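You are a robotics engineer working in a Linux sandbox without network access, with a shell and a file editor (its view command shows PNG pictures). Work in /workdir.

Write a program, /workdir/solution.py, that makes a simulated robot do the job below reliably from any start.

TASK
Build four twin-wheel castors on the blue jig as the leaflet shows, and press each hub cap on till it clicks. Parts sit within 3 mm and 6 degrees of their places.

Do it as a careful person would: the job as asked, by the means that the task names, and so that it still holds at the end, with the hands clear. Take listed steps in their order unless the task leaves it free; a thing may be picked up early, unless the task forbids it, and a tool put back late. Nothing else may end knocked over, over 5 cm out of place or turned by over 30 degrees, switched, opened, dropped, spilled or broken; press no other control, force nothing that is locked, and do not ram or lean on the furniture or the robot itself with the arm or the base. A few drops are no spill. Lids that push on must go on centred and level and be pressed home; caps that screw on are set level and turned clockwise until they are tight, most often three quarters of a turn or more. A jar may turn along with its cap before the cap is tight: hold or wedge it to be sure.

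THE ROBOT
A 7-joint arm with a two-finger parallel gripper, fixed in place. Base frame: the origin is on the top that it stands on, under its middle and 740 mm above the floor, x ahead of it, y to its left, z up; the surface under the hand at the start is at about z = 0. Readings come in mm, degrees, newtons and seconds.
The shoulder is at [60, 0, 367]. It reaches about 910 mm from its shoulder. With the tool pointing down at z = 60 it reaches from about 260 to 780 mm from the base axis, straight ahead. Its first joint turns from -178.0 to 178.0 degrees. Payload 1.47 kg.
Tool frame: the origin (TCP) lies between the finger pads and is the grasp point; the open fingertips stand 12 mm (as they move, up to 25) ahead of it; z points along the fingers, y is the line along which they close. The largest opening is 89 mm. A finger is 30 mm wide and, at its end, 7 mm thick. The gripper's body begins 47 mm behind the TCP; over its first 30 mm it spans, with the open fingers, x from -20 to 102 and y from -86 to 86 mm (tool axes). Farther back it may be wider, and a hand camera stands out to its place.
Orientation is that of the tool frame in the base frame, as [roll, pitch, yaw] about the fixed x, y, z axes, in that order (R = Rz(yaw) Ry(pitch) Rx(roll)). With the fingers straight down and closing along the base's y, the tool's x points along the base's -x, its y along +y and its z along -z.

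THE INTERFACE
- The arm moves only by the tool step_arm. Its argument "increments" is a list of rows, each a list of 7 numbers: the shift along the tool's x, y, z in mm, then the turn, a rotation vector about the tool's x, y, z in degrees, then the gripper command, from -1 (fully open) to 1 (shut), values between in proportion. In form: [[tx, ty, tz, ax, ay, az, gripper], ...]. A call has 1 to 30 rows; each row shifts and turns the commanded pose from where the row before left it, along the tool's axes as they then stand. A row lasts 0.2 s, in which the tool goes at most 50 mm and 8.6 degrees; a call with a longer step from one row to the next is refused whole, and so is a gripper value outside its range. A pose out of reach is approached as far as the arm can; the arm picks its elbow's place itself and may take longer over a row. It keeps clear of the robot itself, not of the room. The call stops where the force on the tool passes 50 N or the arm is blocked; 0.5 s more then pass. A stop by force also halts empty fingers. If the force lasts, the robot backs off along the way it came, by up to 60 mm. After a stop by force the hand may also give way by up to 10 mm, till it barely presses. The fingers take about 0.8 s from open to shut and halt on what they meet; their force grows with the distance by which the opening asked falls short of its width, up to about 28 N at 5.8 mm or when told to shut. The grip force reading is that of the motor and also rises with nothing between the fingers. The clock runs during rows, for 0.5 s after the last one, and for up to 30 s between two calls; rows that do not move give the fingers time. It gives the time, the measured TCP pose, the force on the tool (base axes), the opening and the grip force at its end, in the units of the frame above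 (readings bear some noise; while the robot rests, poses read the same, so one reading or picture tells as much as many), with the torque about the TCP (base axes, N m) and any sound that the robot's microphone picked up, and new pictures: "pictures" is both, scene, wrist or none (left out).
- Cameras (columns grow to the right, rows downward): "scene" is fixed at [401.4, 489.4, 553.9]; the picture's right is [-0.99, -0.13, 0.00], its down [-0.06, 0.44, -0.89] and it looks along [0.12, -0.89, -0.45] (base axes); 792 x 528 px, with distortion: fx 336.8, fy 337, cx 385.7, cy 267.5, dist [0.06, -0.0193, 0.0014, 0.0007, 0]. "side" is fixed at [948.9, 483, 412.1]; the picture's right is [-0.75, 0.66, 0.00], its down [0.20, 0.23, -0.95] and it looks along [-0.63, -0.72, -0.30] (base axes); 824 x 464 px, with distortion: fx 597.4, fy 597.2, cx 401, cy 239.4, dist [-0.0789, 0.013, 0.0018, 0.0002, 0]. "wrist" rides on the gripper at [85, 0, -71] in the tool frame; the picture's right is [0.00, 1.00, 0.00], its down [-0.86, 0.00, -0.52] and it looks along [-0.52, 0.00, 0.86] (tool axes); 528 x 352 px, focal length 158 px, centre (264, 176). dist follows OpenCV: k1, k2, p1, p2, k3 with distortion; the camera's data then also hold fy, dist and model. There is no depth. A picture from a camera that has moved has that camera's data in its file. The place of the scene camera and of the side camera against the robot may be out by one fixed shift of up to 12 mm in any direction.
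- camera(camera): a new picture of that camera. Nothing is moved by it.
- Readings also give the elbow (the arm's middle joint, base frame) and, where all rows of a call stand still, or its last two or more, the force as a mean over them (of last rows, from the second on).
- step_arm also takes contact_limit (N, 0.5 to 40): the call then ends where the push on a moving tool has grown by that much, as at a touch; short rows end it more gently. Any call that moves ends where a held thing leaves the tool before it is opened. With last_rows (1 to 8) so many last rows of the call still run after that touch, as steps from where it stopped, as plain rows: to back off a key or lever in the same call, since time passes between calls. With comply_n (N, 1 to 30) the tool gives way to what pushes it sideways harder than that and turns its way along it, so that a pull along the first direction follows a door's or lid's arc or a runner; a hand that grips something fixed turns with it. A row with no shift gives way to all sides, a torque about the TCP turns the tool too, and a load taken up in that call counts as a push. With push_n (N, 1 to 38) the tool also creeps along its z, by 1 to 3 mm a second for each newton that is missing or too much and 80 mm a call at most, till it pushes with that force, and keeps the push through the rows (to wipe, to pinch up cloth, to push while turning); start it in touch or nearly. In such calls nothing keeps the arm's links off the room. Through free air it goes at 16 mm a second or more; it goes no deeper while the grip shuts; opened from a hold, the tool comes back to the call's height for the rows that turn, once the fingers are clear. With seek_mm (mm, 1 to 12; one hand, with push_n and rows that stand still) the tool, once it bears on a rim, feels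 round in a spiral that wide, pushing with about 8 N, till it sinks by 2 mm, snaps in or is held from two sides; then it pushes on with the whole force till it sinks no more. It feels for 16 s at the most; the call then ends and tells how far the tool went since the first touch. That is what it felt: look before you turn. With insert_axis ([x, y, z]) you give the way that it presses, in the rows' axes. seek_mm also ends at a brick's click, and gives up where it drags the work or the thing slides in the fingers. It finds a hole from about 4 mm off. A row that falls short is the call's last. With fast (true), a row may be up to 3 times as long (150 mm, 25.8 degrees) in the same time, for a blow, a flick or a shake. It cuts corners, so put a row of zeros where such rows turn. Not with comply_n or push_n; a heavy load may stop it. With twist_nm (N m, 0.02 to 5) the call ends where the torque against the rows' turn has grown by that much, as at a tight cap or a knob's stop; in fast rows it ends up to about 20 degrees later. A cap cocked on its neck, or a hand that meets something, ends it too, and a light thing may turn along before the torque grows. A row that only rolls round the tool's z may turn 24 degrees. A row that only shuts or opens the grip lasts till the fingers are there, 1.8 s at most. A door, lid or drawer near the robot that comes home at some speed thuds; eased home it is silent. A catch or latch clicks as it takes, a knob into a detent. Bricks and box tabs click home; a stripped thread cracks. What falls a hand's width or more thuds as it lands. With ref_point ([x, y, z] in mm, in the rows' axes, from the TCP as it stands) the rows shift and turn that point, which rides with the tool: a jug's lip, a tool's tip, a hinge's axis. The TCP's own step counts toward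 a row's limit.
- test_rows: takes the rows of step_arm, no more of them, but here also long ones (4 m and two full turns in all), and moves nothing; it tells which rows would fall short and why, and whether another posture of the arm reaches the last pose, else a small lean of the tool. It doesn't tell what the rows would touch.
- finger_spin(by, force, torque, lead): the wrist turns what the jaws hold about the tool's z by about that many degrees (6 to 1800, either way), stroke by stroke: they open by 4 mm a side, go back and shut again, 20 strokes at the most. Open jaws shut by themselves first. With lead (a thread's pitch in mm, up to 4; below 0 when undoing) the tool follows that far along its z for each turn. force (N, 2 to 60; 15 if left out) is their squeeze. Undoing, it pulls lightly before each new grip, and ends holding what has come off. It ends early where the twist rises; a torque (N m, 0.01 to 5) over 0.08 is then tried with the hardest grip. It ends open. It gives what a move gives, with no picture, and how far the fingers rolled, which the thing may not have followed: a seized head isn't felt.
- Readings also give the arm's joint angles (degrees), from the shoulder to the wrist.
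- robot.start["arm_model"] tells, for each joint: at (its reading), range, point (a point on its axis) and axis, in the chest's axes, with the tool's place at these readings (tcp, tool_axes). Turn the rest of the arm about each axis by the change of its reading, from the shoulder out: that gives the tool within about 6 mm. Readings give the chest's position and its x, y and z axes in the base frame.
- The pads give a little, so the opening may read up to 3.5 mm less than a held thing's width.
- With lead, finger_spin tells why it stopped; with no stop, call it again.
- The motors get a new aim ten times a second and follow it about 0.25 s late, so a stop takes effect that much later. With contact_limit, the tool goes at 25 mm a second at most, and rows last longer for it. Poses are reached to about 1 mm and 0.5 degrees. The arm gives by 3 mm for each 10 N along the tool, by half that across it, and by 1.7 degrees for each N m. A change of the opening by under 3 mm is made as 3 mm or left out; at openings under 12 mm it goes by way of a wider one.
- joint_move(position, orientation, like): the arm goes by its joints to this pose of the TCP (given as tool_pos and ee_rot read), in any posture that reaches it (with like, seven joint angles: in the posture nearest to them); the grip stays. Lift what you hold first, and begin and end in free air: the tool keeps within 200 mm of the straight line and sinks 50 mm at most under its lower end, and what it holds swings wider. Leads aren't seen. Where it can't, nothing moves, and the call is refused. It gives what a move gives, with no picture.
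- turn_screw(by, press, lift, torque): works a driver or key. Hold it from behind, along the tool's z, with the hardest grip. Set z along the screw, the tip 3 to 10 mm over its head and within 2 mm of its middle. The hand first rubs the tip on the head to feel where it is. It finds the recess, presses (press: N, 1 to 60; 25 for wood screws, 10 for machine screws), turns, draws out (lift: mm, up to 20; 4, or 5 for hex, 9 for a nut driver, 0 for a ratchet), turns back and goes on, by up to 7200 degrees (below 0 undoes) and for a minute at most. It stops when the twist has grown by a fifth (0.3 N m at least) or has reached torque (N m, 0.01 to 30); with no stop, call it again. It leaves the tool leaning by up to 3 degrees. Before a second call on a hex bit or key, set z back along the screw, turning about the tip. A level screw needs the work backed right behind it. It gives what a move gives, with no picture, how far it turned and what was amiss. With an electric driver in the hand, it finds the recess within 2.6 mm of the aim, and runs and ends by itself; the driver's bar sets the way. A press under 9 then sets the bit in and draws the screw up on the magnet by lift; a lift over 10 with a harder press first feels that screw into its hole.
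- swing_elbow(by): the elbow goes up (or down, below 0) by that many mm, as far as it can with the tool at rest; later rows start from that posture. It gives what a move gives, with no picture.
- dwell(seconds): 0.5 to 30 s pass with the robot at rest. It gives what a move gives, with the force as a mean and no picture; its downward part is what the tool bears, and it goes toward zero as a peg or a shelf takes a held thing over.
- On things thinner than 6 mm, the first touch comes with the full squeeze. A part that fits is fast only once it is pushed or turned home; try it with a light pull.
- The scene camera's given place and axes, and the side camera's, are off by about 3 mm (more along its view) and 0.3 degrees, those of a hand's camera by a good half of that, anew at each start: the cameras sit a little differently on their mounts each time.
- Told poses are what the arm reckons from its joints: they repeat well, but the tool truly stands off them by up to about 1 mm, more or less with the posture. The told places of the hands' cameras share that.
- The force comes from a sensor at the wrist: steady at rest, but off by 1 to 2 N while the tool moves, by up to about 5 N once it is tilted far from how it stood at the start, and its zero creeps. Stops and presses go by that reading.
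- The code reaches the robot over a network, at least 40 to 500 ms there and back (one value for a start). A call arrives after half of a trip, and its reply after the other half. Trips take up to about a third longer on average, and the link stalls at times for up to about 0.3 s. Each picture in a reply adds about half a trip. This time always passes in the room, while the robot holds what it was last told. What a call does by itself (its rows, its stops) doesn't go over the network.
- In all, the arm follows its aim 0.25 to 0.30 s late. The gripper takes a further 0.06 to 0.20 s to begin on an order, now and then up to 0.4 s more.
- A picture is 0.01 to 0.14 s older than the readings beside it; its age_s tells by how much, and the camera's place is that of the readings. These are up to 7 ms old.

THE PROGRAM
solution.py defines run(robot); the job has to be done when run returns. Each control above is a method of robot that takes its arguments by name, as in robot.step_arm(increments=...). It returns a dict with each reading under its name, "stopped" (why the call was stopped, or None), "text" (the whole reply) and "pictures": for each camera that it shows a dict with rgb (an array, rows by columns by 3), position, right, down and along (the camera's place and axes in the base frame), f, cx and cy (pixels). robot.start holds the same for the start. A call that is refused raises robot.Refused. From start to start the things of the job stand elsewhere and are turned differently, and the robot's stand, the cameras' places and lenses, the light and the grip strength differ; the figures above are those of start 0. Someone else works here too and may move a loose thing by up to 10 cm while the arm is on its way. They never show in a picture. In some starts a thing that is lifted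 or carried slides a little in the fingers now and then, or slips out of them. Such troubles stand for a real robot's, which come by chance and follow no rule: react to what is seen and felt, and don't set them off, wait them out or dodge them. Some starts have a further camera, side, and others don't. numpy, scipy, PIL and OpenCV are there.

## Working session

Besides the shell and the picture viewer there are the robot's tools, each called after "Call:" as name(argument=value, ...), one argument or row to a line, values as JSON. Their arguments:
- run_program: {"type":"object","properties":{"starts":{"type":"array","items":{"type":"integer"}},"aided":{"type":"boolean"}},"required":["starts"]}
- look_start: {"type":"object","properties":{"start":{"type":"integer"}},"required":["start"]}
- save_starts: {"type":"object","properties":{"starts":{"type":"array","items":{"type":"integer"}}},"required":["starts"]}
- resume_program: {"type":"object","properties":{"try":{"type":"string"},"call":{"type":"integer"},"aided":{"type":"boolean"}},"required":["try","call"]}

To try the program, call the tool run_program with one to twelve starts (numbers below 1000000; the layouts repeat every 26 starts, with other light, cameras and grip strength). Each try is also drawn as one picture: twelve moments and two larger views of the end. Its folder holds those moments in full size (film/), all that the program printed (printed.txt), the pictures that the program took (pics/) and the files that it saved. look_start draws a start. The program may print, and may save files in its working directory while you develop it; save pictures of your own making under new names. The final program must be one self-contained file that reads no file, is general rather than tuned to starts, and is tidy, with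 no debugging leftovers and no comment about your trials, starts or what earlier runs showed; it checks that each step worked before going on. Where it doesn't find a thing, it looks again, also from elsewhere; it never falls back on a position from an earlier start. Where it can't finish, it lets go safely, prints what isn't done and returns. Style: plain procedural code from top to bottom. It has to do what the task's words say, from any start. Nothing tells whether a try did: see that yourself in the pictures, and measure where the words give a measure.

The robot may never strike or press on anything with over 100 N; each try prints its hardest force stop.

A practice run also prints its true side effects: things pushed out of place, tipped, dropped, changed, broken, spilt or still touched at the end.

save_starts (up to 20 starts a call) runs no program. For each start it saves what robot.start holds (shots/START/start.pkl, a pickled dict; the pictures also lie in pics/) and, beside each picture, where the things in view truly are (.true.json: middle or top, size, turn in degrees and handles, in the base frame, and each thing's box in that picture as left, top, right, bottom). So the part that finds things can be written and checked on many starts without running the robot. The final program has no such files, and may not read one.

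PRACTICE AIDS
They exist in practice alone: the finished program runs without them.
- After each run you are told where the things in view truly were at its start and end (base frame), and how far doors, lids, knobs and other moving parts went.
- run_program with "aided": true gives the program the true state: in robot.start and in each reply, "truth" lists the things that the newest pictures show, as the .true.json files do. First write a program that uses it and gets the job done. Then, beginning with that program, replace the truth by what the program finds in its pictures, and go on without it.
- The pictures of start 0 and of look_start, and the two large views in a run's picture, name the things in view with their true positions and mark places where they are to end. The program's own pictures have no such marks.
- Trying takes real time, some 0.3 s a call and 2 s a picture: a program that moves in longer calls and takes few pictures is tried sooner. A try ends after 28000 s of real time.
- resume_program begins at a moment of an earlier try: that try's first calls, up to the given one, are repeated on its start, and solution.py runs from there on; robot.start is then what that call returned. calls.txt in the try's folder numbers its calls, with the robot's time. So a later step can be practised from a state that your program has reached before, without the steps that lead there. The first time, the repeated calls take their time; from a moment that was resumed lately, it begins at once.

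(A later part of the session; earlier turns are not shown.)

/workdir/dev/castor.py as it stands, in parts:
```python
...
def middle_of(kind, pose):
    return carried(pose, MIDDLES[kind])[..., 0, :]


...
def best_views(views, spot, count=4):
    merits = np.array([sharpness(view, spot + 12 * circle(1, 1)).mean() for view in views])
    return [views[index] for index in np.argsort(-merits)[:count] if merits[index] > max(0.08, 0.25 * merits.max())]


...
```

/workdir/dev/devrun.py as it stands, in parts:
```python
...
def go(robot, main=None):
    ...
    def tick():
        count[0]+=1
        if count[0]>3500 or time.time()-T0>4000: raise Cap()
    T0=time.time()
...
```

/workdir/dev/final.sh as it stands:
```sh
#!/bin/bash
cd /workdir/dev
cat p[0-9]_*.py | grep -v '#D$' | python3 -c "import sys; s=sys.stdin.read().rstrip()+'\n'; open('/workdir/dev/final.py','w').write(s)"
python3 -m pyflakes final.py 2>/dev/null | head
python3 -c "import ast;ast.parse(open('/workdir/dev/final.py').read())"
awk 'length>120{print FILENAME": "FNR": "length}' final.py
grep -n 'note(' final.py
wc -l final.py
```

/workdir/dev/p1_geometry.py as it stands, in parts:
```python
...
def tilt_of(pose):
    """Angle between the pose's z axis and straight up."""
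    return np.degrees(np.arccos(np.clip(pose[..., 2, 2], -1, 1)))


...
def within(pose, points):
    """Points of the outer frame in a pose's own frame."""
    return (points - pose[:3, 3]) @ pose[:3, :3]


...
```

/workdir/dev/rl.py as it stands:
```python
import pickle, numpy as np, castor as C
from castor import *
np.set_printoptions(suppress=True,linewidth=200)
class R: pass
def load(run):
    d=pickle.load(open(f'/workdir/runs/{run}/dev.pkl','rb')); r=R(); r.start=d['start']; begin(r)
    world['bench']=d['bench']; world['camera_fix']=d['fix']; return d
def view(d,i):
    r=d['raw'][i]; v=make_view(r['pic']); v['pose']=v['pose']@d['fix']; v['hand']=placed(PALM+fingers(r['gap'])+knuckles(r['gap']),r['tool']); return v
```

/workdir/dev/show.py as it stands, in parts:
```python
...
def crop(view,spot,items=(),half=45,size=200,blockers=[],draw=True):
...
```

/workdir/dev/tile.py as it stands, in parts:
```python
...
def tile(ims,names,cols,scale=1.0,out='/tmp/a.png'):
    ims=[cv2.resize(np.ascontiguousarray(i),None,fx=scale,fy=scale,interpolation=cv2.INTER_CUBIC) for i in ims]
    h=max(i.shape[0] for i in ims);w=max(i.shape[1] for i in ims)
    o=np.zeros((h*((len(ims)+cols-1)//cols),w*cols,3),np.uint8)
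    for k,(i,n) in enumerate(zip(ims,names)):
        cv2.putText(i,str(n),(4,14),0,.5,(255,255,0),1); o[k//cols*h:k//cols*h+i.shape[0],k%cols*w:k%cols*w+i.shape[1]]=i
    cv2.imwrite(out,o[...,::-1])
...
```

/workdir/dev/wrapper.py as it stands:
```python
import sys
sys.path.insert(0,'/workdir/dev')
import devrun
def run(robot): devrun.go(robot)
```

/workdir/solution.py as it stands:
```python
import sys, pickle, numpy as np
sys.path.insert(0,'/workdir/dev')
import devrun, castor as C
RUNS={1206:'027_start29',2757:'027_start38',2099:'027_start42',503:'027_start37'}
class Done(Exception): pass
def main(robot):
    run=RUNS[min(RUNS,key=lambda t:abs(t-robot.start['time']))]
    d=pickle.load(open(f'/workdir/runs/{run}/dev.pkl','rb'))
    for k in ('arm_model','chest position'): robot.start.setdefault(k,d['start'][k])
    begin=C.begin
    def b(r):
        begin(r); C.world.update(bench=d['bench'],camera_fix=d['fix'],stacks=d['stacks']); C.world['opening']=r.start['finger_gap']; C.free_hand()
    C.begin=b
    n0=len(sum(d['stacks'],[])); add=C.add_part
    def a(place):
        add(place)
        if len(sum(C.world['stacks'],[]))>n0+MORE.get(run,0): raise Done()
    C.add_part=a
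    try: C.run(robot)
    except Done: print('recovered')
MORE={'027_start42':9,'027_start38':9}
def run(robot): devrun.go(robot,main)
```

```bash
cd /workdir/dev && time OMP_NUM_THREADS=1 python t_dry.py > /tmp/dry.txt 2>&1; grep -c stage /tmp/dry.txt; grep -n "NONE\|NOROUTE\|LOOP\|Error" /tmp/dry.txt; cut -c1-150 /tmp/dry.txt | head -90
```

```text
36
0 11s
1 15s
  stage cap [138. 373.   7.] t37 [4, -7, -25] -> [-260.   42.    6.] t30 [-3, -2, -30] cost 49
2 19s
  stage pin [-160.  354.   13.] t99 [-83, -49, -6] -> [-280.  -20.    3.] t15 [0, 0, 35] cost 68
  stage cap [140. 361.   8.] t44 [-51, -14, -25] -> [-280.   82.    6.] t30 [0, 0, -40] cost 62
3 12s
  stage cap [-116.  373.    6.] t35 [13, -1, 5] -> [-200.  382.    6.] t30 [2, 0, 0] cost 23
4 13s
  stage pin [ 41. 377.  13.] t99 [22, 0, -1] -> [  29. -485.   13.] t99 [-134, -1, 1] cost 18
  stage pin [  29. -485.   13.] t99 [-134, 14, -13] -> [-240.  280.    3.] t15 [101, 63, 17] cost 74
5 11s
  stage pin [-28. 385.  13.] t99 [17, -5, 18] -> [-160.  440.    3.] t15 [6, 6, -65] cost 68
6 14s
  stage wheel [-145. -128.    7.] t16 [28, -6, 39] -> [-200. -317.   12.] t30 [-3, 1, 20] cost 59
  stage cap [123. 370.   8.] t44 [44, -10, 10] -> [ 41. 321.  15.] t30 [-3, 0, 0] cost 29
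7 11s
8 9s
9 11s
10 18s
  stage cap [-147.  232.   12.] t95 [-77, -14, -3] -> [-79. 199.  15.] t30 [61, -44, 24] cost 53
  stage cap [ 15. 371.   6.] t31 [17, 6, -19] -> [-220.  222.    6.] t30 [2, 1, -20] cost 48
  stage cap [ 141. -322.    7.] t45 [-2, 0, 15] -> [-220.   22.    6.] t30 [3, 0, 0] cost 40
  stage cap [ -11. -369.    9.] t52 [-77, 21, 5] -> [  42. -320.   15.] t30 [-2, 0, 0] cost 30
11 11s
12 14s
  stage pin [-167.  279.   13.] t99 [94, -19, -1] -> [-280.  420.    3.] t15 [-6, -7, -65] cost 70
  stage cap [ 33. 372.   6.] t40 [27, 0, 0] -> [-200.  282.    6.] t30 [2, 0, -10] cost 33
13 11s
14 9s
  cap 3 cost 60 [1, 0, -30] [-6, -3, -30]
15 14s
  stage pin [ 83. 391.  13.] t99 [25, 0, -1] -> [  29. -485.   13.] t99 [-134, -1, 1] cost 18
  stage pin [  29. -485.   13.] t99 [-134, 14, -13] -> [-280.  260.    3.] t15 [84, 65, -7] cost 73
  stage cap [-15. 370.   7.] t44 [21, -5, 13] -> [-200.  282.    6.] t30 [3, 0, 0] cost 29
16 12s
  stage cap [ 141. -325.    7.] t44 [1, 0, 14] -> [  42. -320.   15.] t30 [2, 0, 0] cost 37
17 12s
  stage cap [ 134. -372.    7.] t38 [-37, -1, -1] -> [-200. -422.    6.] t30 [-2, 0, -10] cost 25
18 18s
  stage pin [105. 388.  13.] t99 [72, -18, 6] -> [-240. -220.    3.] t15 [2, 2, -65] cost 69
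  stage pin [ 54. 397.  13.] t99 [70, -18, 6] -> [-240. -220.    3.] t15 [2, 2, -65] cost 69
  stage wheel [-145.  168.    7.] t17 [40, -16, 32] -> [-200. -117.   12.] t30 [-3, 1, 20] cost 50
  stage cap [  6. 372.   7.] t39 [76, 1, 0] -> [ 42. 320.  15.] t30 [2, 0, -10] cost 27
19 10s
  stage pin [-137.  395.   13.] t99 [8, -3, 19] -> [-260.  380.    3.] t15 [-4, -5, -65] cost 68
20 11s
  stage pin [  30. -388.   13.] t99 [-78, 19, 4] -> [-280.  120.    3.] t15 [-92, -65, 2] cost 71
21 15s
  stage pin [  21. -384.   13.] t99 [-43, 13, 14] -> [-240.  280.    3.] t15 [89, 65, -1] cost 70
  stage pin [ 99. 388.  13.] t99 [27, 0, -1] -> [-137.  459.   13.] t99 [135, 1, 1] cost 18
  stage pin [-137.  459.   13.] t99 [-45, -35, -35] -> [-240.  280.    3.] t15 [-3, 2, 35] cost 67
22 10s
  stage cap [ 19. 377.   5.] t30 [19, 0, 0] -> [-200.  282.    6.] t30 [2, 0, 0] cost 18
23 14s
  stage pin [  26. -386.   13.] t99 [-77, 19, 4] -> [-280.  180.    3.] t15 [8, 14, -64] cost 70
  stage pin [ 17. 383.  13.] t99 [23, 8, -19] -> [-93. 207.  22.] t99 [-138, -14, 16] cost 38
  stage pin [-93. 207.  22.] t99 [42, 26, -29] -> [-280.   40.    3.] t15 [-6, 5, 45] cost 73
24 10s
  stage pin [-69. 384.  13.] t99 [13, -4, 18] -> [-280.  380.    3.] t15 [-6, -7, -65] cost 68
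25 11s
  stage pin [ 48. 386.  13.] t99 [24, 0, -1] -> [-283.  219.   13.] t99 [-135, -1, 1] cost 18
  stage pin [-283.  219.   13.] t99 [-135, 13, -13] -> [-180.  440.    3.] t15 [4, 4, -65] cost 72
real	2m48.382s
user	4m59.680s
sys	0m20.490s
```

```bash
cd /workdir/dev && ./final.sh; cp wrapper.py ../solution.py
```

```text
1585 final.py
```

Call:
run_program(
  starts=[45,46,50,51,57],
  aided=true,
)

```text
start 45: the program ran to its end; ended at 1423 s after 831 calls; force stops 0; side effects: none; picture: runs/031_start45/film.png
truly, at the start (base frame, mm): axle pin middle [143.0, 594.0, 8.0], turned -17.0 degrees; orange wheel middle [185.0, 325.0, 17.0], turned -90.0 degrees; orange wheel middle [265.0, 325.0, 17.0], turned -90.0 degrees; castor body middle [362.0, 324.0, 18.0], turned -90.0 degrees; axle pin middle [185.0, -155.0, 39.0], turned -90.0 degrees; orange wheel middle [185.0, 15.0, 17.0], turned -90.0 degrees; orange wheel middle [265.0, 15.0, 17.0], turned -90.0 degrees; castor body middle [362.0, 14.0, 18.0], turned -90.0 degrees; axle pin middle [282.0, 460.0, 39.0], turned 91.0 degrees; orange wheel middle [185.0, 407.0, 17.0], turned -90.0 degrees; orange wheel middle [260.0, 394.0, 17.0], turned -171.0 degrees; castor body middle [362.0, 412.0, 18.0], turned -90.0 degrees; axle pin middle [245.0, -155.0, 39.0], turned -90.0 degrees; orange wheel middle [185.0, -67.0, 17.0], turned -90.0 degrees; orange wheel middle [265.0, -67.0, 17.0], turned -90.0 degrees; castor body middle [367.0, -66.0, 18.0], turned 175.0 degrees
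truly, at the end (base frame, mm): axle pin middle [326.0, 217.0, 51.0], turned 21.0 degrees; orange wheel middle [326.0, 217.0, 33.0], turned -120.0 degrees; orange wheel middle [235.0, 216.0, 33.0], turned -104.0 degrees; castor body middle [219.0, 217.0, 50.0], turned 90.0 degrees; axle pin middle [326.0, 124.0, 51.0], turned -12.0 degrees; orange wheel middle [326.0, 123.0, 33.0], turned -57.0 degrees; orange wheel middle [234.0, 124.0, 33.0], turned -61.0 degrees; castor body middle [218.0, 125.0, 50.0], turned 89.0 degrees; axle pin middle [234.0, 216.0, 51.0], turned 77.0 degrees; orange wheel middle [326.0, 217.0, 66.0], turned -150.0 degrees; orange wheel middle [235.0, 216.0, 66.0], turned 156.0 degrees; castor body middle [342.0, 216.0, 50.0], turned -91.0 degrees; axle pin middle [234.0, 124.0, 51.0], turned -15.0 degrees; orange wheel middle [326.0, 124.0, 66.0], turned -60.0 degrees; orange wheel middle [234.0, 124.0, 66.0], turned -61.0 degrees; castor body middle [342.0, 123.0, 50.0], turned -89.0 degrees
All four castors are built.
stacks [5, 5, 5, 5] cpu 102 views 114 calls 717

start 46: the program ran to its end; ended at 1434 s after 972 calls; force stops 0; side effects: none; picture: runs/031_start46/film.png
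truly, at the start (base frame, mm): axle pin middle [695.0, -185.0, 39.0], turned 180.0 degrees; orange wheel middle [570.0, -78.0, 8.0], turned 133.0 degrees; orange wheel middle [525.0, -265.0, 17.0], turned 180.0 degrees; castor body middle [505.0, -380.0, 18.0], turned 163.0 degrees; axle pin middle [45.0, -185.0, 39.0], turned 180.0 degrees; orange wheel middle [265.0, -130.0, 14.0], turned -115.0 degrees; orange wheel middle [215.0, -265.0, 17.0], turned 180.0 degrees; castor body middle [215.0, -373.0, 18.0], turned -176.0 degrees; axle pin middle [694.0, -299.0, 39.0], turned 79.0 degrees; orange wheel middle [661.0, -120.0, 12.0], turned 74.0 degrees; orange wheel middle [607.0, -265.0, 17.0], turned 180.0 degrees; castor body middle [723.0, -239.0, 18.0], turned 86.0 degrees; axle pin middle [-47.0, -308.0, 8.0], turned 106.0 degrees; orange wheel middle [133.0, -185.0, 17.0], turned 180.0 degrees; orange wheel middle [133.0, -265.0, 17.0], turned 180.0 degrees; castor body middle [126.0, -362.0, 18.0], turned -180.0 degrees
truly, at the end (base frame, mm): axle pin middle [416.0, -234.0, 51.0], turned 165.0 degrees; orange wheel middle [416.0, -234.0, 66.0], turned 72.0 degrees; orange wheel middle [416.0, -234.0, 33.0], turned -179.0 degrees; castor body middle [417.0, -218.0, 50.0], turned -1.0 degrees; axle pin middle [324.0, -234.0, 51.0], turned -135.0 degrees; orange wheel middle [324.0, -234.0, 66.0], turned 166.0 degrees; orange wheel middle [324.0, -234.0, 33.0], turned -166.0 degrees; castor body middle [325.0, -219.0, 50.0], turned 0.0 degrees; axle pin middle [325.0, -326.0, 51.0], turned 64.0 degrees; orange wheel middle [417.0, -327.0, 66.0], turned 75.0 degrees; orange wheel middle [417.0, -327.0, 33.0], turned 164.0 degrees; castor body middle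 [416.0, -343.0, 50.0], turned 180.0 degrees; axle pin middle [417.0, -327.0, 51.0], turned 157.0 degrees; orange wheel middle [325.0, -326.0, 66.0], turned -180.0 degrees; orange wheel middle [325.0, -326.0, 33.0], turned -150.0 degrees; castor body middle [324.0, -342.0, 50.0], turned -180.0 degrees
Setback: the wheel is no longer where it was.
All four castors are built.
stacks [5, 5, 5, 5] cpu 154 views 142 calls 830

start 50: the program ran to its end; ended at 1541 s after 1083 calls; force stops 0; side effects: none; picture: runs/031_start50/film.png
truly, at the start (base frame, mm): axle pin middle [203.0, 443.0, 39.0], turned -53.0 degrees; orange wheel middle [157.0, 365.0, 17.0], turned 106.0 degrees; orange wheel middle [334.0, 502.0, 17.0], turned 158.0 degrees; castor body middle [362.0, 324.0, 18.0], turned -90.0 degrees; axle pin middle [185.0, -155.0, 39.0], turned -90.0 degrees; orange wheel middle [198.0, 21.0, 17.0], turned -2.0 degrees; orange wheel middle [265.0, 15.0, 17.0], turned -90.0 degrees; castor body middle [387.0, 21.0, 18.0], turned -151.0 degrees; axle pin middle [211.0, 583.0, 8.0], turned -163.0 degrees; orange wheel middle [142.0, 441.0, 17.0], turned -101.0 degrees; orange wheel middle [135.0, 538.0, 15.0], turned -117.0 degrees; castor body middle [384.0, 408.0, 18.0], turned 45.0 degrees; axle pin middle [245.0, -155.0, 39.0], turned -90.0 degrees; orange wheel middle [185.0, -67.0, 17.0], turned -90.0 degrees; orange wheel middle [265.0, -67.0, 17.0], turned -90.0 degrees; castor body middle [362.0, -74.0, 18.0], turned -90.0 degrees
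truly, at the end (base frame, mm): axle pin middle [234.0, 216.0, 51.0], turned -85.0 degrees; orange wheel middle [235.0, 216.0, 33.0], turned 74.0 degrees; orange wheel middle [325.0, 217.0, 33.0], turned 148.0 degrees; castor body middle [218.0, 217.0, 50.0], turned 89.0 degrees; axle pin middle [326.0, 125.0, 51.0], turned -15.0 degrees; orange wheel middle [234.0, 125.0, 33.0], turned 14.0 degrees; orange wheel middle [325.0, 125.0, 33.0], turned -59.0 degrees; castor body middle [218.0, 125.0, 50.0], turned 90.0 degrees; axle pin middle [326.0, 217.0, 51.0], turned 75.0 degrees; orange wheel middle [234.0, 216.0, 66.0], turned -156.0 degrees; orange wheel middle [325.0, 217.0, 66.0], turned 93.0 degrees; castor body middle [342.0, 216.0, 50.0], turned -90.0 degrees; axle pin middle [234.0, 124.0, 51.0], turned -18.0 degrees; orange wheel middle [326.0, 125.0, 66.0], turned -60.0 degrees; orange wheel middle [234.0, 124.0, 66.0], turned -59.0 degrees; castor body middle [342.0, 124.0, 50.0], turned -91.0 degrees
Setback: the arm stopped early (short of its aim).
All four castors are built.
stacks [5, 5, 5, 5] cpu 203 views 154 calls 929

start 51: the program ran to its end; ended at 1236 s after 880 calls; force stops 0; side effects: none; picture: runs/031_start51/film.png
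truly, at the start (base frame, mm): axle pin middle [164.0, 466.0, 39.0], turned 101.0 degrees; orange wheel middle [170.0, 322.0, 17.0], turned 56.0 degrees; orange wheel middle [265.0, 325.0, 17.0], turned -90.0 degrees; castor body middle [362.0, 324.0, 18.0], turned -90.0 degrees; axle pin middle [185.0, -155.0, 39.0], turned -90.0 degrees; orange wheel middle [185.0, 15.0, 17.0], turned -90.0 degrees; orange wheel middle [265.0, 15.0, 17.0], turned -90.0 degrees; castor body middle [350.0, 34.0, 18.0], turned 94.0 degrees; axle pin middle [328.0, 586.0, 8.0], turned -8.0 degrees; orange wheel middle [280.0, 448.0, 17.0], turned 50.0 degrees; orange wheel middle [266.0, 549.0, 14.0], turned 3.0 degrees; castor body middle [395.0, 453.0, 18.0], turned 176.0 degrees; axle pin middle [245.0, -155.0, 39.0], turned -90.0 degrees; orange wheel middle [185.0, -67.0, 17.0], turned -90.0 degrees; orange wheel middle [265.0, -67.0, 17.0], turned -90.0 degrees; castor body middle [362.0, -74.0, 18.0], turned -90.0 degrees
truly, at the end (base frame, mm): axle pin middle [234.0, 216.0, 51.0], turned 78.0 degrees; orange wheel middle [325.0, 217.0, 33.0], turned 25.0 degrees; orange wheel middle [235.0, 215.0, 33.0], turned -100.0 degrees; castor body middle [219.0, 217.0, 50.0], turned 91.0 degrees; axle pin middle [326.0, 125.0, 51.0], turned -12.0 degrees; orange wheel middle [326.0, 125.0, 33.0], turned -58.0 degrees; orange wheel middle [233.0, 124.0, 33.0], turned -60.0 degrees; castor body middle [218.0, 125.0, 50.0], turned 90.0 degrees; axle pin middle [326.0, 217.0, 51.0], turned 176.0 degrees; orange wheel middle [235.0, 216.0, 66.0], turned 93.0 degrees; orange wheel middle [326.0, 217.0, 66.0], turned -74.0 degrees; castor body middle [341.0, 215.0, 50.0], turned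 -92.0 degrees; axle pin middle [234.0, 124.0, 51.0], turned -15.0 degrees; orange wheel middle [326.0, 125.0, 66.0], turned -60.0 degrees; orange wheel middle [234.0, 124.0, 66.0], turned -61.0 degrees; castor body middle [342.0, 123.0, 50.0], turned -92.0 degrees
All four castors are built.
stacks [5, 5, 5, 5] cpu 115 views 122 calls 758

start 57: the program ran to its end; ended at 1830 s after 1169 calls; force stops 0; side effects: none; picture: runs/031_start57/film.png
truly, at the start (base frame, mm): axle pin middle [152.0, 486.0, 39.0], turned 101.0 degrees; orange wheel middle [147.0, 330.0, 17.0], turned 99.0 degrees; orange wheel middle [275.0, 334.0, 17.0], turned 174.0 degrees; castor body middle [362.0, 324.0, 18.0], turned -90.0 degrees; axle pin middle [185.0, -155.0, 39.0], turned -90.0 degrees; orange wheel middle [157.0, 45.0, 17.0], turned 180.0 degrees; orange wheel middle [265.0, 15.0, 17.0], turned -90.0 degrees; castor body middle [362.0, 14.0, 18.0], turned -90.0 degrees; axle pin middle [251.0, 584.0, 8.0], turned 171.0 degrees; orange wheel middle [129.0, 402.0, 14.0], turned -94.0 degrees; orange wheel middle [265.0, 407.0, 17.0], turned -90.0 degrees; castor body middle [383.0, 409.0, 18.0], turned 143.0 degrees; axle pin middle [245.0, -155.0, 39.0], turned -90.0 degrees; orange wheel middle [185.0, -67.0, 17.0], turned -90.0 degrees; orange wheel middle [265.0, -67.0, 17.0], turned -90.0 degrees; castor body middle [362.0, -74.0, 18.0], turned -90.0 degrees
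truly, at the end (base frame, mm): axle pin middle [234.0, 216.0, 51.0], turned 67.0 degrees; orange wheel middle [234.0, 216.0, 66.0], turned 37.0 degrees; orange wheel middle [234.0, 216.0, 33.0], turned 174.0 degrees; castor body middle [218.0, 217.0, 50.0], turned 90.0 degrees; axle pin middle [326.0, 125.0, 51.0], turned -14.0 degrees; orange wheel middle [234.0, 124.0, 33.0], turned -123.0 degrees; orange wheel middle [325.0, 125.0, 33.0], turned -60.0 degrees; castor body middle [218.0, 125.0, 50.0], turned 89.0 degrees; axle pin middle [326.0, 216.0, 51.0], turned -3.0 degrees; orange wheel middle [327.0, 217.0, 66.0], turned -87.0 degrees; orange wheel middle [327.0, 216.0, 33.0], turned -105.0 degrees; castor body middle [342.0, 216.0, 50.0], turned -90.0 degrees; axle pin middle [234.0, 124.0, 51.0], turned -15.0 degrees; orange wheel middle [326.0, 125.0, 66.0], turned -60.0 degrees; orange wheel middle [234.0, 124.0, 66.0], turned -59.0 degrees; castor body middle [342.0, 124.0, 50.0], turned -90.0 degrees
Setback: the body is no longer where it was.
Setback: the arm stopped early (stopped in row 5: the held thing left the tool; the commanded pose is now the measured one).
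All four castors are built.
stacks [5, 5, 5, 5] cpu 253 views 174 calls 995
```

```bash
cd /workdir/runs; for r in 031_start50 031_start57 031_start46; do echo == $r; grep -B5 -A1 "TROUBLE" $r/log.txt | cut -c1-220; done; t=$(grep TROUBLE 031_start50/log.txt | awk '{print $1}'); grep -B5 -A3 "^ *$t " 031_start50/replies.txt | cut -c1-420
```

```text
== 031_start50
 316.2 v33 STAGE pin [ -2. 371.  12.] 99 cost 76.3 [-136.   27.  -28.] [  1. 551.   3.] 15 [ -6.  -5. -45.]
 330.2 v34 track pin 0.53 [ 0.1 -0.9 -0.7] [-1.3 -1.1 -0.1] | true-est [1.4, 1.2, 0.4]
 337.4 v34 grip pin 8.0 27.3 [0.1 0.1 0. ]
REFUSED joint it found no way there; nothing moved
REFUSED joint it found no way there; nothing moved
 345.5 v34 TROUBLE RuntimeError('the arm stopped early (short of its aim)') 
 358.0 v34 down [-0.6  1.1  1. ]
== 031_start57
 592.0 v52 held wheel [0.72 0.73] [-0.7 -0.3 -0. ] [ 0.1 -0.3 -0.9] [-0.   0.5  0. ] [-0.   0.3  0. ]  | true-est [0.6, -0.1, -0.9]
 602.2 v52 thread wheel [0.2 0.2 2.2] [2.1 1.  0.4] False 
 605.8 v53 check 1 -> 2 [  0.   7.  60.  29. -10.] [-0.1 -1.1] 0.0 | true-est [-0.0, 0.9, 0.9]
 605.8 v53 PLAN 0 body [345.  16.   9.] cost 27.6 [-23.  -4.  -9.] [123.   8.   5.] -20
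 613.1 v54 track body 0.06 [-6.3  5.5 -0. ] [  0.   -0.  -22.8] | true-est [47.1, 21.3, 0.0]
 613.1 v54 TROUBLE RuntimeError('the body is no longer where it was') 
 640.8 v57 check 2 -> 2 [  0.  13. 201.  89.  19.] [-0.5 -0.7] -0.0 | true-est [0.7, -0.4, 0.9]
--
 897.4 v83 thread body [0.3 0.9 1. ] [-0.1  0.2  1.5] True 
 900.8 v84 check 2 -> 3 [  0.  -6. -22.  44.   3.] [-0.2 -0.6] -1.0 | true-est [0.9, -0.3, 0.4]
 900.8 v84 PLAN 2 body [345. -72.   9.] cost 17.0 [-6.  0. -0.] [-45.   0.   0.] -20
 909.9 v85 track body 0.69 [ 1.  -0.9 -0. ] [-0.  -0.   0.5] | true-est [-1.2, -0.0, 0.0]
 918.0 v85 grip body 45.1 27.8 [0.1 0.1 0. ]
 919.8 v85 TROUBLE RuntimeError('the arm stopped early (stopped in row 5: the held thing left the tool; the commanded pose is now the measured one)') 
 947.7 v88 check 3 -> 3 [  0. -21. -12. 175.  68.] [-0.1 -0.8] -0.9 | true-est [0.4, -0.2, 0.4]
== 031_start46
 666.6 v60 thread body [ 1.1 -0.1  0.5] [-0.2  0.   1. ] True 
 669.6 v61 check 2 -> 3 [ 0. -7.  0. 54. 18.] [ 0.9 -0.9] -0.4 | true-est [0.5, 0.8, 0.4]
 692.8 v64 align 0 -0.8 | true-est [-1.3, 0.1, 0.4]
 692.8 v64 PLAN 0 wheel [ 265. -132.    6.] cost 25.0 [-61.  -4.  -2.] [-34.   6.   8.] 269
 704.8 v65 track wheel 0.02 [ 0.3 -0.1 -0. ] [ 0. -0.  0.] | true-est [41.8, -41.2, -5.8]
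 704.8 v65 TROUBLE RuntimeError('the wheel is no longer where it was') 
 729.2 v68 check 3 -> 3 [  0. -17. -19. 178.  63.] [-1.3 -0.1] -0.8 | true-est [-1.2, 0.2, 0.4]
 339.2 rows 5 {} pos [39.5, 334.9, 70.0] F [0.9, 0.9, 0.4] gap 8.0 J [76.4, 15.9, 4.7, 154.5, 108.1, 32.7, 14.4] stop None {}
 341.3 joint pos [30.5, 383.2, 72.7] F [0.8, 0.2, 0.4] J [89.2, 18.2, 1.2, 148.0, 133.7, 25.1, -45.0] off [-0. -0.  0.] stop None {}
REFUSED joint it found no way there; nothing moved
 343.5 rows 7 {} pos [18.0, 446.9, 75.0] F [0.8, 0.1, 0.4] gap 8.0 J [109.6, 24.6, -13.1, 138.0, 157.6, 22.7, -103.7] stop None {}
REFUSED joint it found no way there; nothing moved
 345.5 rows 6 {} pos [7.7, 499.0, 76.7] F [0.7, 0.3, 0.4] gap 8.0 J [112.7, 30.3, -14.6, 128.4, 173.7, 20.2, -143.9] stop None {'out of reach, approached as far as the arm can': "row 4 (row 4: the arm would meet the robot's body; short by 5.0 mm and 2.0 degrees)"}
 349.2 rows 15 {'contact_limit': 20} pos [8.5, 498.7, 149.6] F [0.6, 0.1, 0.5] gap 8.0 J [126.7, 20.4, -27.4, 130.1, 164.9, 11.0, -133.3] stop None {}
 350.1 rows 1 {'contact_limit': 20} pos [8.3, 498.8, 149.9] F [0.5, 0.1, 0.5] gap 8.0 J [126.7, 20.3, -27.4, 130.1, 164.9, 11.0, -133.3] stop None {'mean force': [0.57, 0.17, 0.6]}
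 351.8 joint pos [9.9, 430.7, 78.7] F [0.9, 0.6, 0.5] J [89.2, 22.1, 1.6, 142.2, 132.1, 29.9, -141.9] off [-0.  0.  1.] stop None {}
```

```bash
cd /workdir/dev && sed -i 's/count\[0\]>3500 or time.time()-T0>4000/count[0]>4200 or time.time()-T0>5000/' devrun.py && cp stress.py ../solution.py
```

```text
(no output)
```

Call:
run_program(
  starts=[55,63,64,68],
  aided=true,
)

```text
start 55: the program ran to its end; ended at 3174 s after 1858 calls; force stops 0; side effects: none; picture: runs/032_start55/film.png
truly, at the start (base frame, mm): axle pin middle [144.0, 501.0, 39.0], turned -24.0 degrees; orange wheel middle [166.0, 313.0, 17.0], turned 150.0 degrees; orange wheel middle [276.0, 325.0, 17.0], turned -36.0 degrees; castor body middle [362.0, 324.0, 18.0], turned -90.0 degrees; axle pin middle [185.0, -155.0, 39.0], turned -90.0 degrees; orange wheel middle [191.0, 29.0, 17.0], turned -144.0 degrees; orange wheel middle [265.0, 15.0, 17.0], turned -90.0 degrees; castor body middle [362.0, 14.0, 18.0], turned -90.0 degrees; axle pin middle [245.0, 522.0, 39.0], turned -145.0 degrees; orange wheel middle [135.0, 430.0, 15.0], turned -7.0 degrees; orange wheel middle [234.0, 449.0, 17.0], turned 145.0 degrees; castor body middle [334.0, 421.0, 18.0], turned -171.0 degrees; axle pin middle [245.0, -155.0, 39.0], turned -90.0 degrees; orange wheel middle [185.0, -67.0, 17.0], turned -90.0 degrees; orange wheel middle [265.0, -67.0, 17.0], turned -90.0 degrees; castor body middle [362.0, -74.0, 18.0], turned -90.0 degrees
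truly, at the end (base frame, mm): axle pin middle [235.0, 216.0, 51.0], turned -45.0 degrees; orange wheel middle [326.0, 217.0, 33.0], turned 120.0 degrees; orange wheel middle [235.0, 216.0, 33.0], turned -32.0 degrees; castor body middle [218.0, 124.0, 50.0], turned 92.0 degrees; axle pin middle [326.0, 217.0, 51.0], turned 7.0 degrees; orange wheel middle [234.0, 123.0, 33.0], turned -162.0 degrees; orange wheel middle [326.0, 123.0, 33.0], turned -60.0 degrees; castor body middle [342.0, 216.0, 50.0], turned -90.0 degrees; axle pin middle [326.0, 124.0, 51.0], turned 169.0 degrees; orange wheel middle [326.0, 216.0, 66.0], turned -7.0 degrees; orange wheel middle [235.0, 216.0, 66.0], turned 37.0 degrees; castor body middle [219.0, 217.0, 50.0], turned 89.0 degrees; axle pin middle [234.0, 124.0, 51.0], turned -12.0 degrees; orange wheel middle [326.0, 124.0, 66.0], turned -60.0 degrees; orange wheel middle [234.0, 124.0, 66.0], turned -59.0 degrees; castor body middle [342.0, 123.0, 50.0], turned -91.0 degrees
Setback: test drop pin.
Setback: test drop wheel.
Setback: test drop body.
Setback: test drop wheel.
Setback: test drop cap.
All four castors are built.
stacks [5, 5, 5, 5] cpu 409 views 288 calls 1570

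start 63: the program ran to its end; ended at 2477 s after 1462 calls; force stops 0; side effects: none; picture: runs/032_start63/film.png
truly, at the start (base frame, mm): axle pin middle [545.0, 328.0, 39.0], turned 126.0 degrees; orange wheel middle [478.0, 259.0, 17.0], turned 88.0 degrees; orange wheel middle [559.0, 184.0, 17.0], turned -135.0 degrees; castor body middle [627.0, 115.0, 18.0], turned -135.0 degrees; axle pin middle [163.0, -99.0, 39.0], turned -135.0 degrees; orange wheel middle [283.0, 21.0, 17.0], turned -135.0 degrees; orange wheel middle [345.0, -28.0, 17.0], turned 156.0 degrees; castor body middle [407.0, -105.0, 18.0], turned -135.0 degrees; axle pin middle [656.0, 381.0, 39.0], turned -93.0 degrees; orange wheel middle [577.0, 400.0, 13.0], turned -108.0 degrees; orange wheel middle [619.0, 314.0, 17.0], turned 98.0 degrees; castor body middle [659.0, 208.0, 18.0], turned -78.0 degrees; axle pin middle [205.0, -141.0, 39.0], turned -135.0 degrees; orange wheel middle [225.0, -37.0, 17.0], turned -135.0 degrees; orange wheel middle [281.0, -93.0, 17.0], turned -135.0 degrees; castor body middle [327.0, -147.0, 18.0], turned 125.0 degrees
truly, at the end (base frame, mm): axle pin middle [460.0, 128.0, 51.0], turned 109.0 degrees; orange wheel middle [525.0, 64.0, 33.0], turned 72.0 degrees; orange wheel middle [460.0, 128.0, 33.0], turned -136.0 degrees; castor body middle [449.0, 140.0, 50.0], turned 44.0 degrees; axle pin middle [460.0, -2.0, 51.0], turned -135.0 degrees; orange wheel middle [460.0, -2.0, 33.0], turned -16.0 degrees; orange wheel middle [394.0, 64.0, 33.0], turned 173.0 degrees; castor body middle [384.0, 76.0, 50.0], turned 45.0 degrees; axle pin middle [526.0, 64.0, 51.0], turned -108.0 degrees; orange wheel middle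 [526.0, 64.0, 66.0], turned -92.0 degrees; orange wheel middle [460.0, 128.0, 66.0], turned 142.0 degrees; castor body middle [536.0, 52.0, 50.0], turned -135.0 degrees; axle pin middle [395.0, 64.0, 51.0], turned -74.0 degrees; orange wheel middle [460.0, -2.0, 66.0], turned -151.0 degrees; orange wheel middle [395.0, 64.0, 66.0], turned 170.0 degrees; castor body middle [471.0, -14.0, 50.0], turned -136.0 degrees
Setback: test drop pin.
Setback: test drop wheel.
Setback: test drop body.
Setback: test drop wheel.
Setback: test drop cap.
All four castors are built.
stacks [5, 5, 5, 5] cpu 372 views 233 calls 1229

start 64: the program ran to its end; ended at 3036 s after 2032 calls; force stops 0; side effects: none; picture: runs/032_start64/film.png
truly, at the start (base frame, mm): axle pin middle [84.0, 449.0, 8.0], turned -81.0 degrees; orange wheel middle [65.0, 353.0, 8.0], turned -167.0 degrees; orange wheel middle [265.0, 325.0, 17.0], turned -90.0 degrees; castor body middle [362.0, 324.0, 18.0], turned -90.0 degrees; axle pin middle [185.0, -155.0, 39.0], turned -90.0 degrees; orange wheel middle [185.0, 15.0, 17.0], turned -90.0 degrees; orange wheel middle [265.0, 15.0, 17.0], turned -90.0 degrees; castor body middle [360.0, 10.0, 18.0], turned 168.0 degrees; axle pin middle [245.0, 495.0, 39.0], turned -90.0 degrees; orange wheel middle [221.0, 430.0, 17.0], turned 109.0 degrees; orange wheel middle [125.0, 541.0, 13.0], turned -171.0 degrees; castor body middle [317.0, 419.0, 18.0], turned -108.0 degrees; axle pin middle [245.0, -155.0, 39.0], turned -90.0 degrees; orange wheel middle [185.0, -67.0, 17.0], turned -90.0 degrees; orange wheel middle [265.0, -67.0, 17.0], turned -90.0 degrees; castor body middle [362.0, -74.0, 18.0], turned -90.0 degrees
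truly, at the end (base frame, mm): axle pin middle [326.0, 217.0, 51.0], turned -89.0 degrees; orange wheel middle [235.0, 217.0, 66.0], turned 117.0 degrees; orange wheel middle [235.0, 217.0, 33.0], turned -108.0 degrees; castor body middle [218.0, 218.0, 50.0], turned 90.0 degrees; axle pin middle [326.0, 125.0, 51.0], turned -13.0 degrees; orange wheel middle [326.0, 125.0, 33.0], turned -61.0 degrees; orange wheel middle [234.0, 125.0, 33.0], turned 95.0 degrees; castor body middle [218.0, 125.0, 50.0], turned 91.0 degrees; axle pin middle [234.0, 217.0, 51.0], turned -123.0 degrees; orange wheel middle [326.0, 217.0, 33.0], turned 89.0 degrees; orange wheel middle [326.0, 217.0, 66.0], turned 30.0 degrees; castor body middle [342.0, 216.0, 50.0], turned -91.0 degrees; axle pin middle [234.0, 125.0, 51.0], turned -20.0 degrees; orange wheel middle [326.0, 125.0, 66.0], turned -45.0 degrees; orange wheel middle [234.0, 125.0, 66.0], turned -59.0 degrees; castor body middle [342.0, 123.0, 50.0], turned -92.0 degrees
Setback: test drop pin.
Setback: test drop wheel.
Setback: test drop body.
Setback: no body could be taken.
Setback: the body did not stay where it was set down.
Setback: test drop wheel.
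Setback: test drop cap.
All four castors are built.
stacks [5, 5, 5, 5] cpu 449 views 335 calls 1697

start 68: the program ran to its end; ended at 2712 s after 1486 calls; force stops 0; side effects: none; picture: runs/032_start68/film.png
truly, at the start (base frame, mm): axle pin middle [707.0, -316.0, 39.0], turned 75.0 degrees; orange wheel middle [513.0, -10.0, 8.0], turned 20.0 degrees; orange wheel middle [525.0, -265.0, 17.0], turned 180.0 degrees; castor body middle [524.0, -362.0, 18.0], turned -180.0 degrees; axle pin middle [45.0, -185.0, 39.0], turned 180.0 degrees; orange wheel middle [268.0, -125.0, 13.0], turned 47.0 degrees; orange wheel middle [215.0, -265.0, 17.0], turned 180.0 degrees; castor body middle [220.0, -363.0, 18.0], turned 124.0 degrees; axle pin middle [605.0, -210.0, 39.0], turned -39.0 degrees; orange wheel middle [731.0, -125.0, 13.0], turned -59.0 degrees; orange wheel middle [670.0, -231.0, 17.0], turned -102.0 degrees; castor body middle [612.0, -362.0, 18.0], turned -180.0 degrees; axle pin middle [45.0, -245.0, 39.0], turned 180.0 degrees; orange wheel middle [133.0, -185.0, 17.0], turned 180.0 degrees; orange wheel middle [133.0, -265.0, 17.0], turned 180.0 degrees; castor body middle [126.0, -362.0, 18.0], turned -180.0 degrees
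truly, at the end (base frame, mm): axle pin middle [417.0, -326.0, 51.0], turned 61.0 degrees; orange wheel middle [513.0, -10.0, 8.0], turned 20.0 degrees; orange wheel middle [417.0, -235.0, 33.0], turned -61.0 degrees; castor body middle [484.0, -266.0, 22.0], turned 135.0 degrees; axle pin middle [325.0, -326.0, 51.0], turned -135.0 degrees; orange wheel middle [417.0, -326.0, 34.0], turned 91.0 degrees; orange wheel middle [325.0, -233.0, 33.0], turned -162.0 degrees; castor body middle [328.0, -218.0, 50.0], turned -11.0 degrees; axle pin middle [417.0, -234.0, 51.0], turned -49.0 degrees; orange wheel middle [731.0, -125.0, 13.0], turned -59.0 degrees; orange wheel middle [670.0, -231.0, 17.0], turned -102.0 degrees; castor body middle [418.0, -218.0, 50.0], turned 0.0 degrees; axle pin middle [325.0, -233.0, 51.0], turned -132.0 degrees; orange wheel middle [133.0, -185.0, 17.0], turned 180.0 degrees; orange wheel middle [325.0, -326.0, 33.0], turned -150.0 degrees; castor body middle [324.0, -342.0, 50.0], turned -180.0 degrees
Setback: test drop pin.
Setback: test drop wheel.
Setback: test drop body.
Setback: no body can be reached.
Setback: no body can be reached.
Setback: no body can be reached.
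Setback: no body can be reached.
Setback: no body can be reached.
Not done: castor 1 lacks wheel, cap.
Not done: castor 2 lacks wheel, cap.
Not done: castor 3 lacks wheel, cap.
Not done: castor 4 lacks body, wheel, cap.
Not done: the last check of the stems' directions.
stacks [3, 3, 3, 2] cpu 480 views 262 calls 1224
```

```bash
cd /workdir/runs; grep -n "DROPPED body" -A32 032_start68/log.txt | cut -c1-200; echo; grep -n "DROPPED body" -A48 032_start64/log.txt | grep -v check | cut -c1-200; cd ../dev; cat > t_see.py <<'EOF'
from rl import *
import sys,show,tile
run,kind,k=sys.argv[1],sys.argv[2],int(sys.argv[3])
d=load(run); n,loose=d['stocks'][k]
ims=[]
for p in [p for p in loose if p['kind']==kind][:2]:
    spot=middle_of(kind,p['pose']); print(within(d['bench'],spot).round(),tilt_of(p['pose']).round(),round(p['score'],2),(np.linalg.inv(d['bench'])@p['pose'])[:3,:3].round(2))
    for v in best_views([view(d,i) for i in range(max(0,n-25),n)],spot,3): ims.append(show.crop(v,spot,[(kind,p['pose'])],half=80,size=400))
tile.tile(ims,range(len(ims)),3)
EOF
python t_see.py 032_start68 body -1
```

```text
102:1179.5 v105 DROPPED body [-42.  50. 114.]
103-1181.9 v105 TROUBLE RuntimeError('test drop body') 
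104-1214.8 v108 check 3 -> 3 [  0. -17. -17. 169.  54.] [0.7 1. ] -10.9 | true-est [0.5, 0.9, 0.4]
105-1240.3 v111 check 2 -> 2 [  0.   1. 169.  53. -53.] [ 1.  -1.1] 0.0 | true-est [0.9, 1.1, 0.8]
106-1270.9 v114 check 2 -> 2 [  0. -19. 165.  45. -47.] [-0.1  0.7] -0.0 | true-est [0.3, 1.3, 0.9]
107-1299.0 v117 check 2 -> 2 [  0.  -9. 170.  35. -87.] [ 0.7 -0.6] -0.0 | true-est [0.4, 0.4, 0.9]
108-1438.8 v132 insp body 0.65 -> body 0.61 tilt 151.0 [ -2. 105.  28.]
109-1474.7 v135 insp cap 0.53 -> cap 0.61 tilt 44.0 [ 145. -324.   12.]
110-1474.7 v135 STOCK lacking [0, 0, 0, 0] fix [ 0.5  0.4 -1.8]
111-1474.7 v135 PLAN 1 body [ 612. -345.    9.] cost 19.9 [102.  -0.   0.] [-77.  -0.   0.] 160
112-1491.4 v136 track body 0.67 [ 0.4  0.  -0. ] [-0.  -0.  -0.2] | true-est [1.4, 0.8, 0.0]
113-1500.3 v136 grip body 45.1 28.1 [0.4 0.2 0.3]
114-1512.1 v137 held body [0.59 0.62] [0.1 0.1 0. ] [ 0.5  0.  -0.7] [-0.   0.3  0.2] [-0.   0.5 -0.1]  | true-est [0.6, -1.5, -1.0]
115-1522.8 v137 thread body [-0.1 -0.5  0.7] [-0.2 -0.2  0.7] True 
116-1526.2 v138 check 2 -> 3 [  0. -11.  -6.  61.  22.] [ 0.8 -1. ] -0.3 | true-est [1.4, -1.0, 0.4]
117-1526.2 v138 PLAN 2 body [ 126. -345.    9.] cost 18.1 [-31.  -0.  -0.] [-59.  -0.   0.] -20
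118-1537.7 v139 track body 0.72 [-0.6 -0.5 -0. ] [-0.  -0.   0.4] | true-est [-1.0, -1.5, -0.0]
119-1546.7 v139 grip body 45.1 27.1 [-0.1 -0.1  0.2]
120-1555.7 v140 held body [0.54 0.54] [ 0. -0.  0.] [-0.1 -0.  -0.1] [-0.   1.2 -0.1] [-0.   1.8 -0.2]  | true-est [-1.5, -1.8, -0.2]
121-1566.9 v140 thread body [0.1 0.2 0.2] [-0.4 -0.4  0.2] True 
122-1570.5 v141 check 2 -> 3 [  0. -16. -17.  49.  11.] [ 1.  -0.7] 0.3 | true-est [-0.9, -1.0, 0.4]
123-1570.5 v141 TROUBLE RuntimeError('no body can be reached') 
124-1596.3 v144 check 3 -> 3 [  0. -19. -11. 167.  51.] [0.6 1. ] -10.9 | true-est [0.5, 1.0, 0.4]
125-1621.4 v147 check 3 -> 3 [  0. -19.  -9. 156.  54.] [ 1.3 -0.4] -0.3 | true-est [-0.3, 0.9, 0.4]
126-1649.3 v150 check 3 -> 3 [  0. -20. -28. 160.  40.] [ 1.  -0.3] 0.5 | true-est [1.3, 1.0, 0.4]
127-1675.9 v153 check 2 -> 2 [  0. -14. 163.  29. -93.] [ 0.7 -0.6] -0.0 | true-est [0.2, 1.3, 0.9]
128-1811.2 v168 insp body 0.63 -> body 0.63 tilt 151.0 [ -2. 105.  28.]
129-1849.7 v171 insp cap 0.61 -> cap 0.62 tilt 43.0 [ 145. -325.   12.]
130-1849.7 v171 STOCK lacking [0, 0, 0, 0] fix [ 0.5  0.4 -1.8]
131-1849.7 v171 TROUBLE RuntimeError('no body can be reached') 
132-1882.7 v174 check 3 -> 3 [  0. -16. -11. 166.  44.] [0.5 0.8] -10.9 | true-est [0.2, 1.1, 0.4]
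133-1909.1 v177 check 3 -> 3 [  0. -21. -22. 143.  44.] [ 1.2 -0.4] -0.3 | true-est [-0.4, 1.0, 0.4]
134-1936.3 v180 check 3 -> 3 [  0. -22. -21. 163.  37.] [ 1.  -0.3] 0.4 | true-est [1.2, 1.1, 0.4]

122:1161.3 v121 DROPPED body [ 46.  46. 115.]
123-1163.0 v121 TROUBLE RuntimeError('test drop body') 
128-1371.9 v148 insp body 0.73 -> body 0.7 tilt 180.0 [ 62. 164.  18.]
129-1394.3 v151 insp cap 0.43 -> cap 0.63 tilt 35.0 [ 32. 376.  11.]
130-1394.3 v151 STOCK lacking [0, 0, 0, 0] fix [ 1.7 -1.4 -0.4]
131-1394.3 v151 STAGE body [341. 335.  27.] 180 cost 81.9 [157. -15. -37.] [ -2. 631.  52.] 74 [ -6.  -7. -66.]
132-1401.9 v152 track body 0.53 [ 0.4  0.2 -0. ] [-0.  -0.  21.3] | true-est [3.2, 3.9, 0.0]
133-1401.9 v152 STAGE body [341. 335.  27.] 180 cost 80.6 [136. -28. -29.] [ -2. 631.  52.] 74 [ -6.  -7. -66.]
134-1405.8 v153 track body 0.64 [-3.3 -0.  -0. ] [  0.    0.  -18.7] | true-est [4.2, -0.5, 0.0]
135-1405.8 v153 STAGE body [338. 335.  27.] 180 cost 81.7 [154. -17. -36.] [ -2. 631.  52.] 74 [ -6.  -7. -66.]
136-1409.7 v154 track body 0.56 [ 3.  -0.1 -0. ] [-0.  -0.  24.2] | true-est [4.2, 5.1, 0.0]
137-1409.7 v154 STAGE body [341. 335.  27.] 180 cost 80.3 [130. -30. -26.] [ -2. 631.  52.] 74 [ -6.  -7. -66.]
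138-1413.9 v155 track body 0.56 [-4.   0.7  0. ] [ 0.   0.  16.4] | true-est [7.7, 9.5, 0.0]
139-1413.9 v155 STAGE body [337. 336.  27.] 180 cost 75.7 [-67. -46. -19.] [ -2. 429.  52.] 74 [-8.  8. 55.]
140-1424.8 v156 track body 0.51 [ 3.6 -0.9  0. ] [ 0.   0.  10.4] | true-est [-1.9, -13.7, 0.0]
141-1424.8 v156 STAGE body [340. 335.  27.] 180 cost 76.0 [-77. -49. -11.] [ -2. 429.  52.] 74 [-8.  8. 55.]
142-1428.7 v157 track body 0.56 [-0.1 -0.2  0. ] [ 0.   0.  24.6] | true-est [-2.6, -19.7, 0.0]
143-1428.7 v157 STAGE body [340. 335.  27.] 180 cost 76.9 [-102.  -49.   10.] [ -2. 429.  52.] 74 [-8.  8. 55.]
144-1432.8 v158 track body 0.53 [ 0.  -0.1 -0. ] [ 0.   0.  26.3] | true-est [2.4, -25.0, 0.0]
145-1432.8 v158 TROUBLE RuntimeError('no body could be taken') 
150-1646.3 v185 insp body 0.71 -> body 0.68 tilt 180.0 [ 62. 164.  18.]
151-1669.3 v188 insp cap 0.5 -> cap 0.61 tilt 37.0 [ 33. 376.  11.]
152-1669.3 v188 STOCK lacking [0, 0, 0, 0] fix [ 1.7 -1.4 -0.4]
153-1669.3 v188 STAGE body [341. 335.  27.] 180 cost 81.9 [157. -15. -37.] [ -2. 631.  52.] 74 [ -6.  -7. -66.]
154-1677.4 v189 track body 0.55 [-0.   0.5 -0. ] [-0.  -0.   0.7] | true-est [0.9, -1.2, 0.0]
155-1685.2 v189 grip body 44.9 27.6 [0.3 0.2 0.3]
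156-REFUSED joint it found no way there; nothing moved
157-REFUSED joint it found no way there; nothing moved
158-1701.4 v189 down [0.3 0.4 1.8]
159-1727.1 v192 insp body 0 -> body 0.13 tilt 0.0 [-289.  427.    9.]
160-1727.1 v192 TROUBLE RuntimeError('the body did not stay where it was set down') 
165-1938.8 v219 insp cap 0.48 -> cap 0.61 tilt 37.0 [ 33. 376.  11.]
166-1938.8 v219 STOCK lacking [0, 0, 0, 0] fix [ 1.7 -1.4 -0.4]
167-1938.8 v219 PLAN 3 body [-26. 588.  -0.] cost 17.7 [-26.  -0.   0.] [-59.  -0.   0.] -20
168-1948.0 v220 track body 0.61 [ 0.5  1.7 -0. ] [-0.  -0.   0.5] | true-est [-0.1, 0.0, 0.0]
169-1955.6 v220 grip body 45.1 28.2 [ 0.5  0.6 -0.1]
170-1966.9 v221 held body [0.51 0.49] [0.1 0.1 0. ] [ 0.4  0.  -0.6] [-0.   0.8  0.5] [0.  1.9 0.2]  | true-est [-0.4, -1.1, -0.4]
[ -2. 105.  28.] 151.0 0.63 [[-0.74  0.67  0.06]
 [ 0.57  0.67 -0.48]
 [-0.36 -0.32 -0.88]]
```

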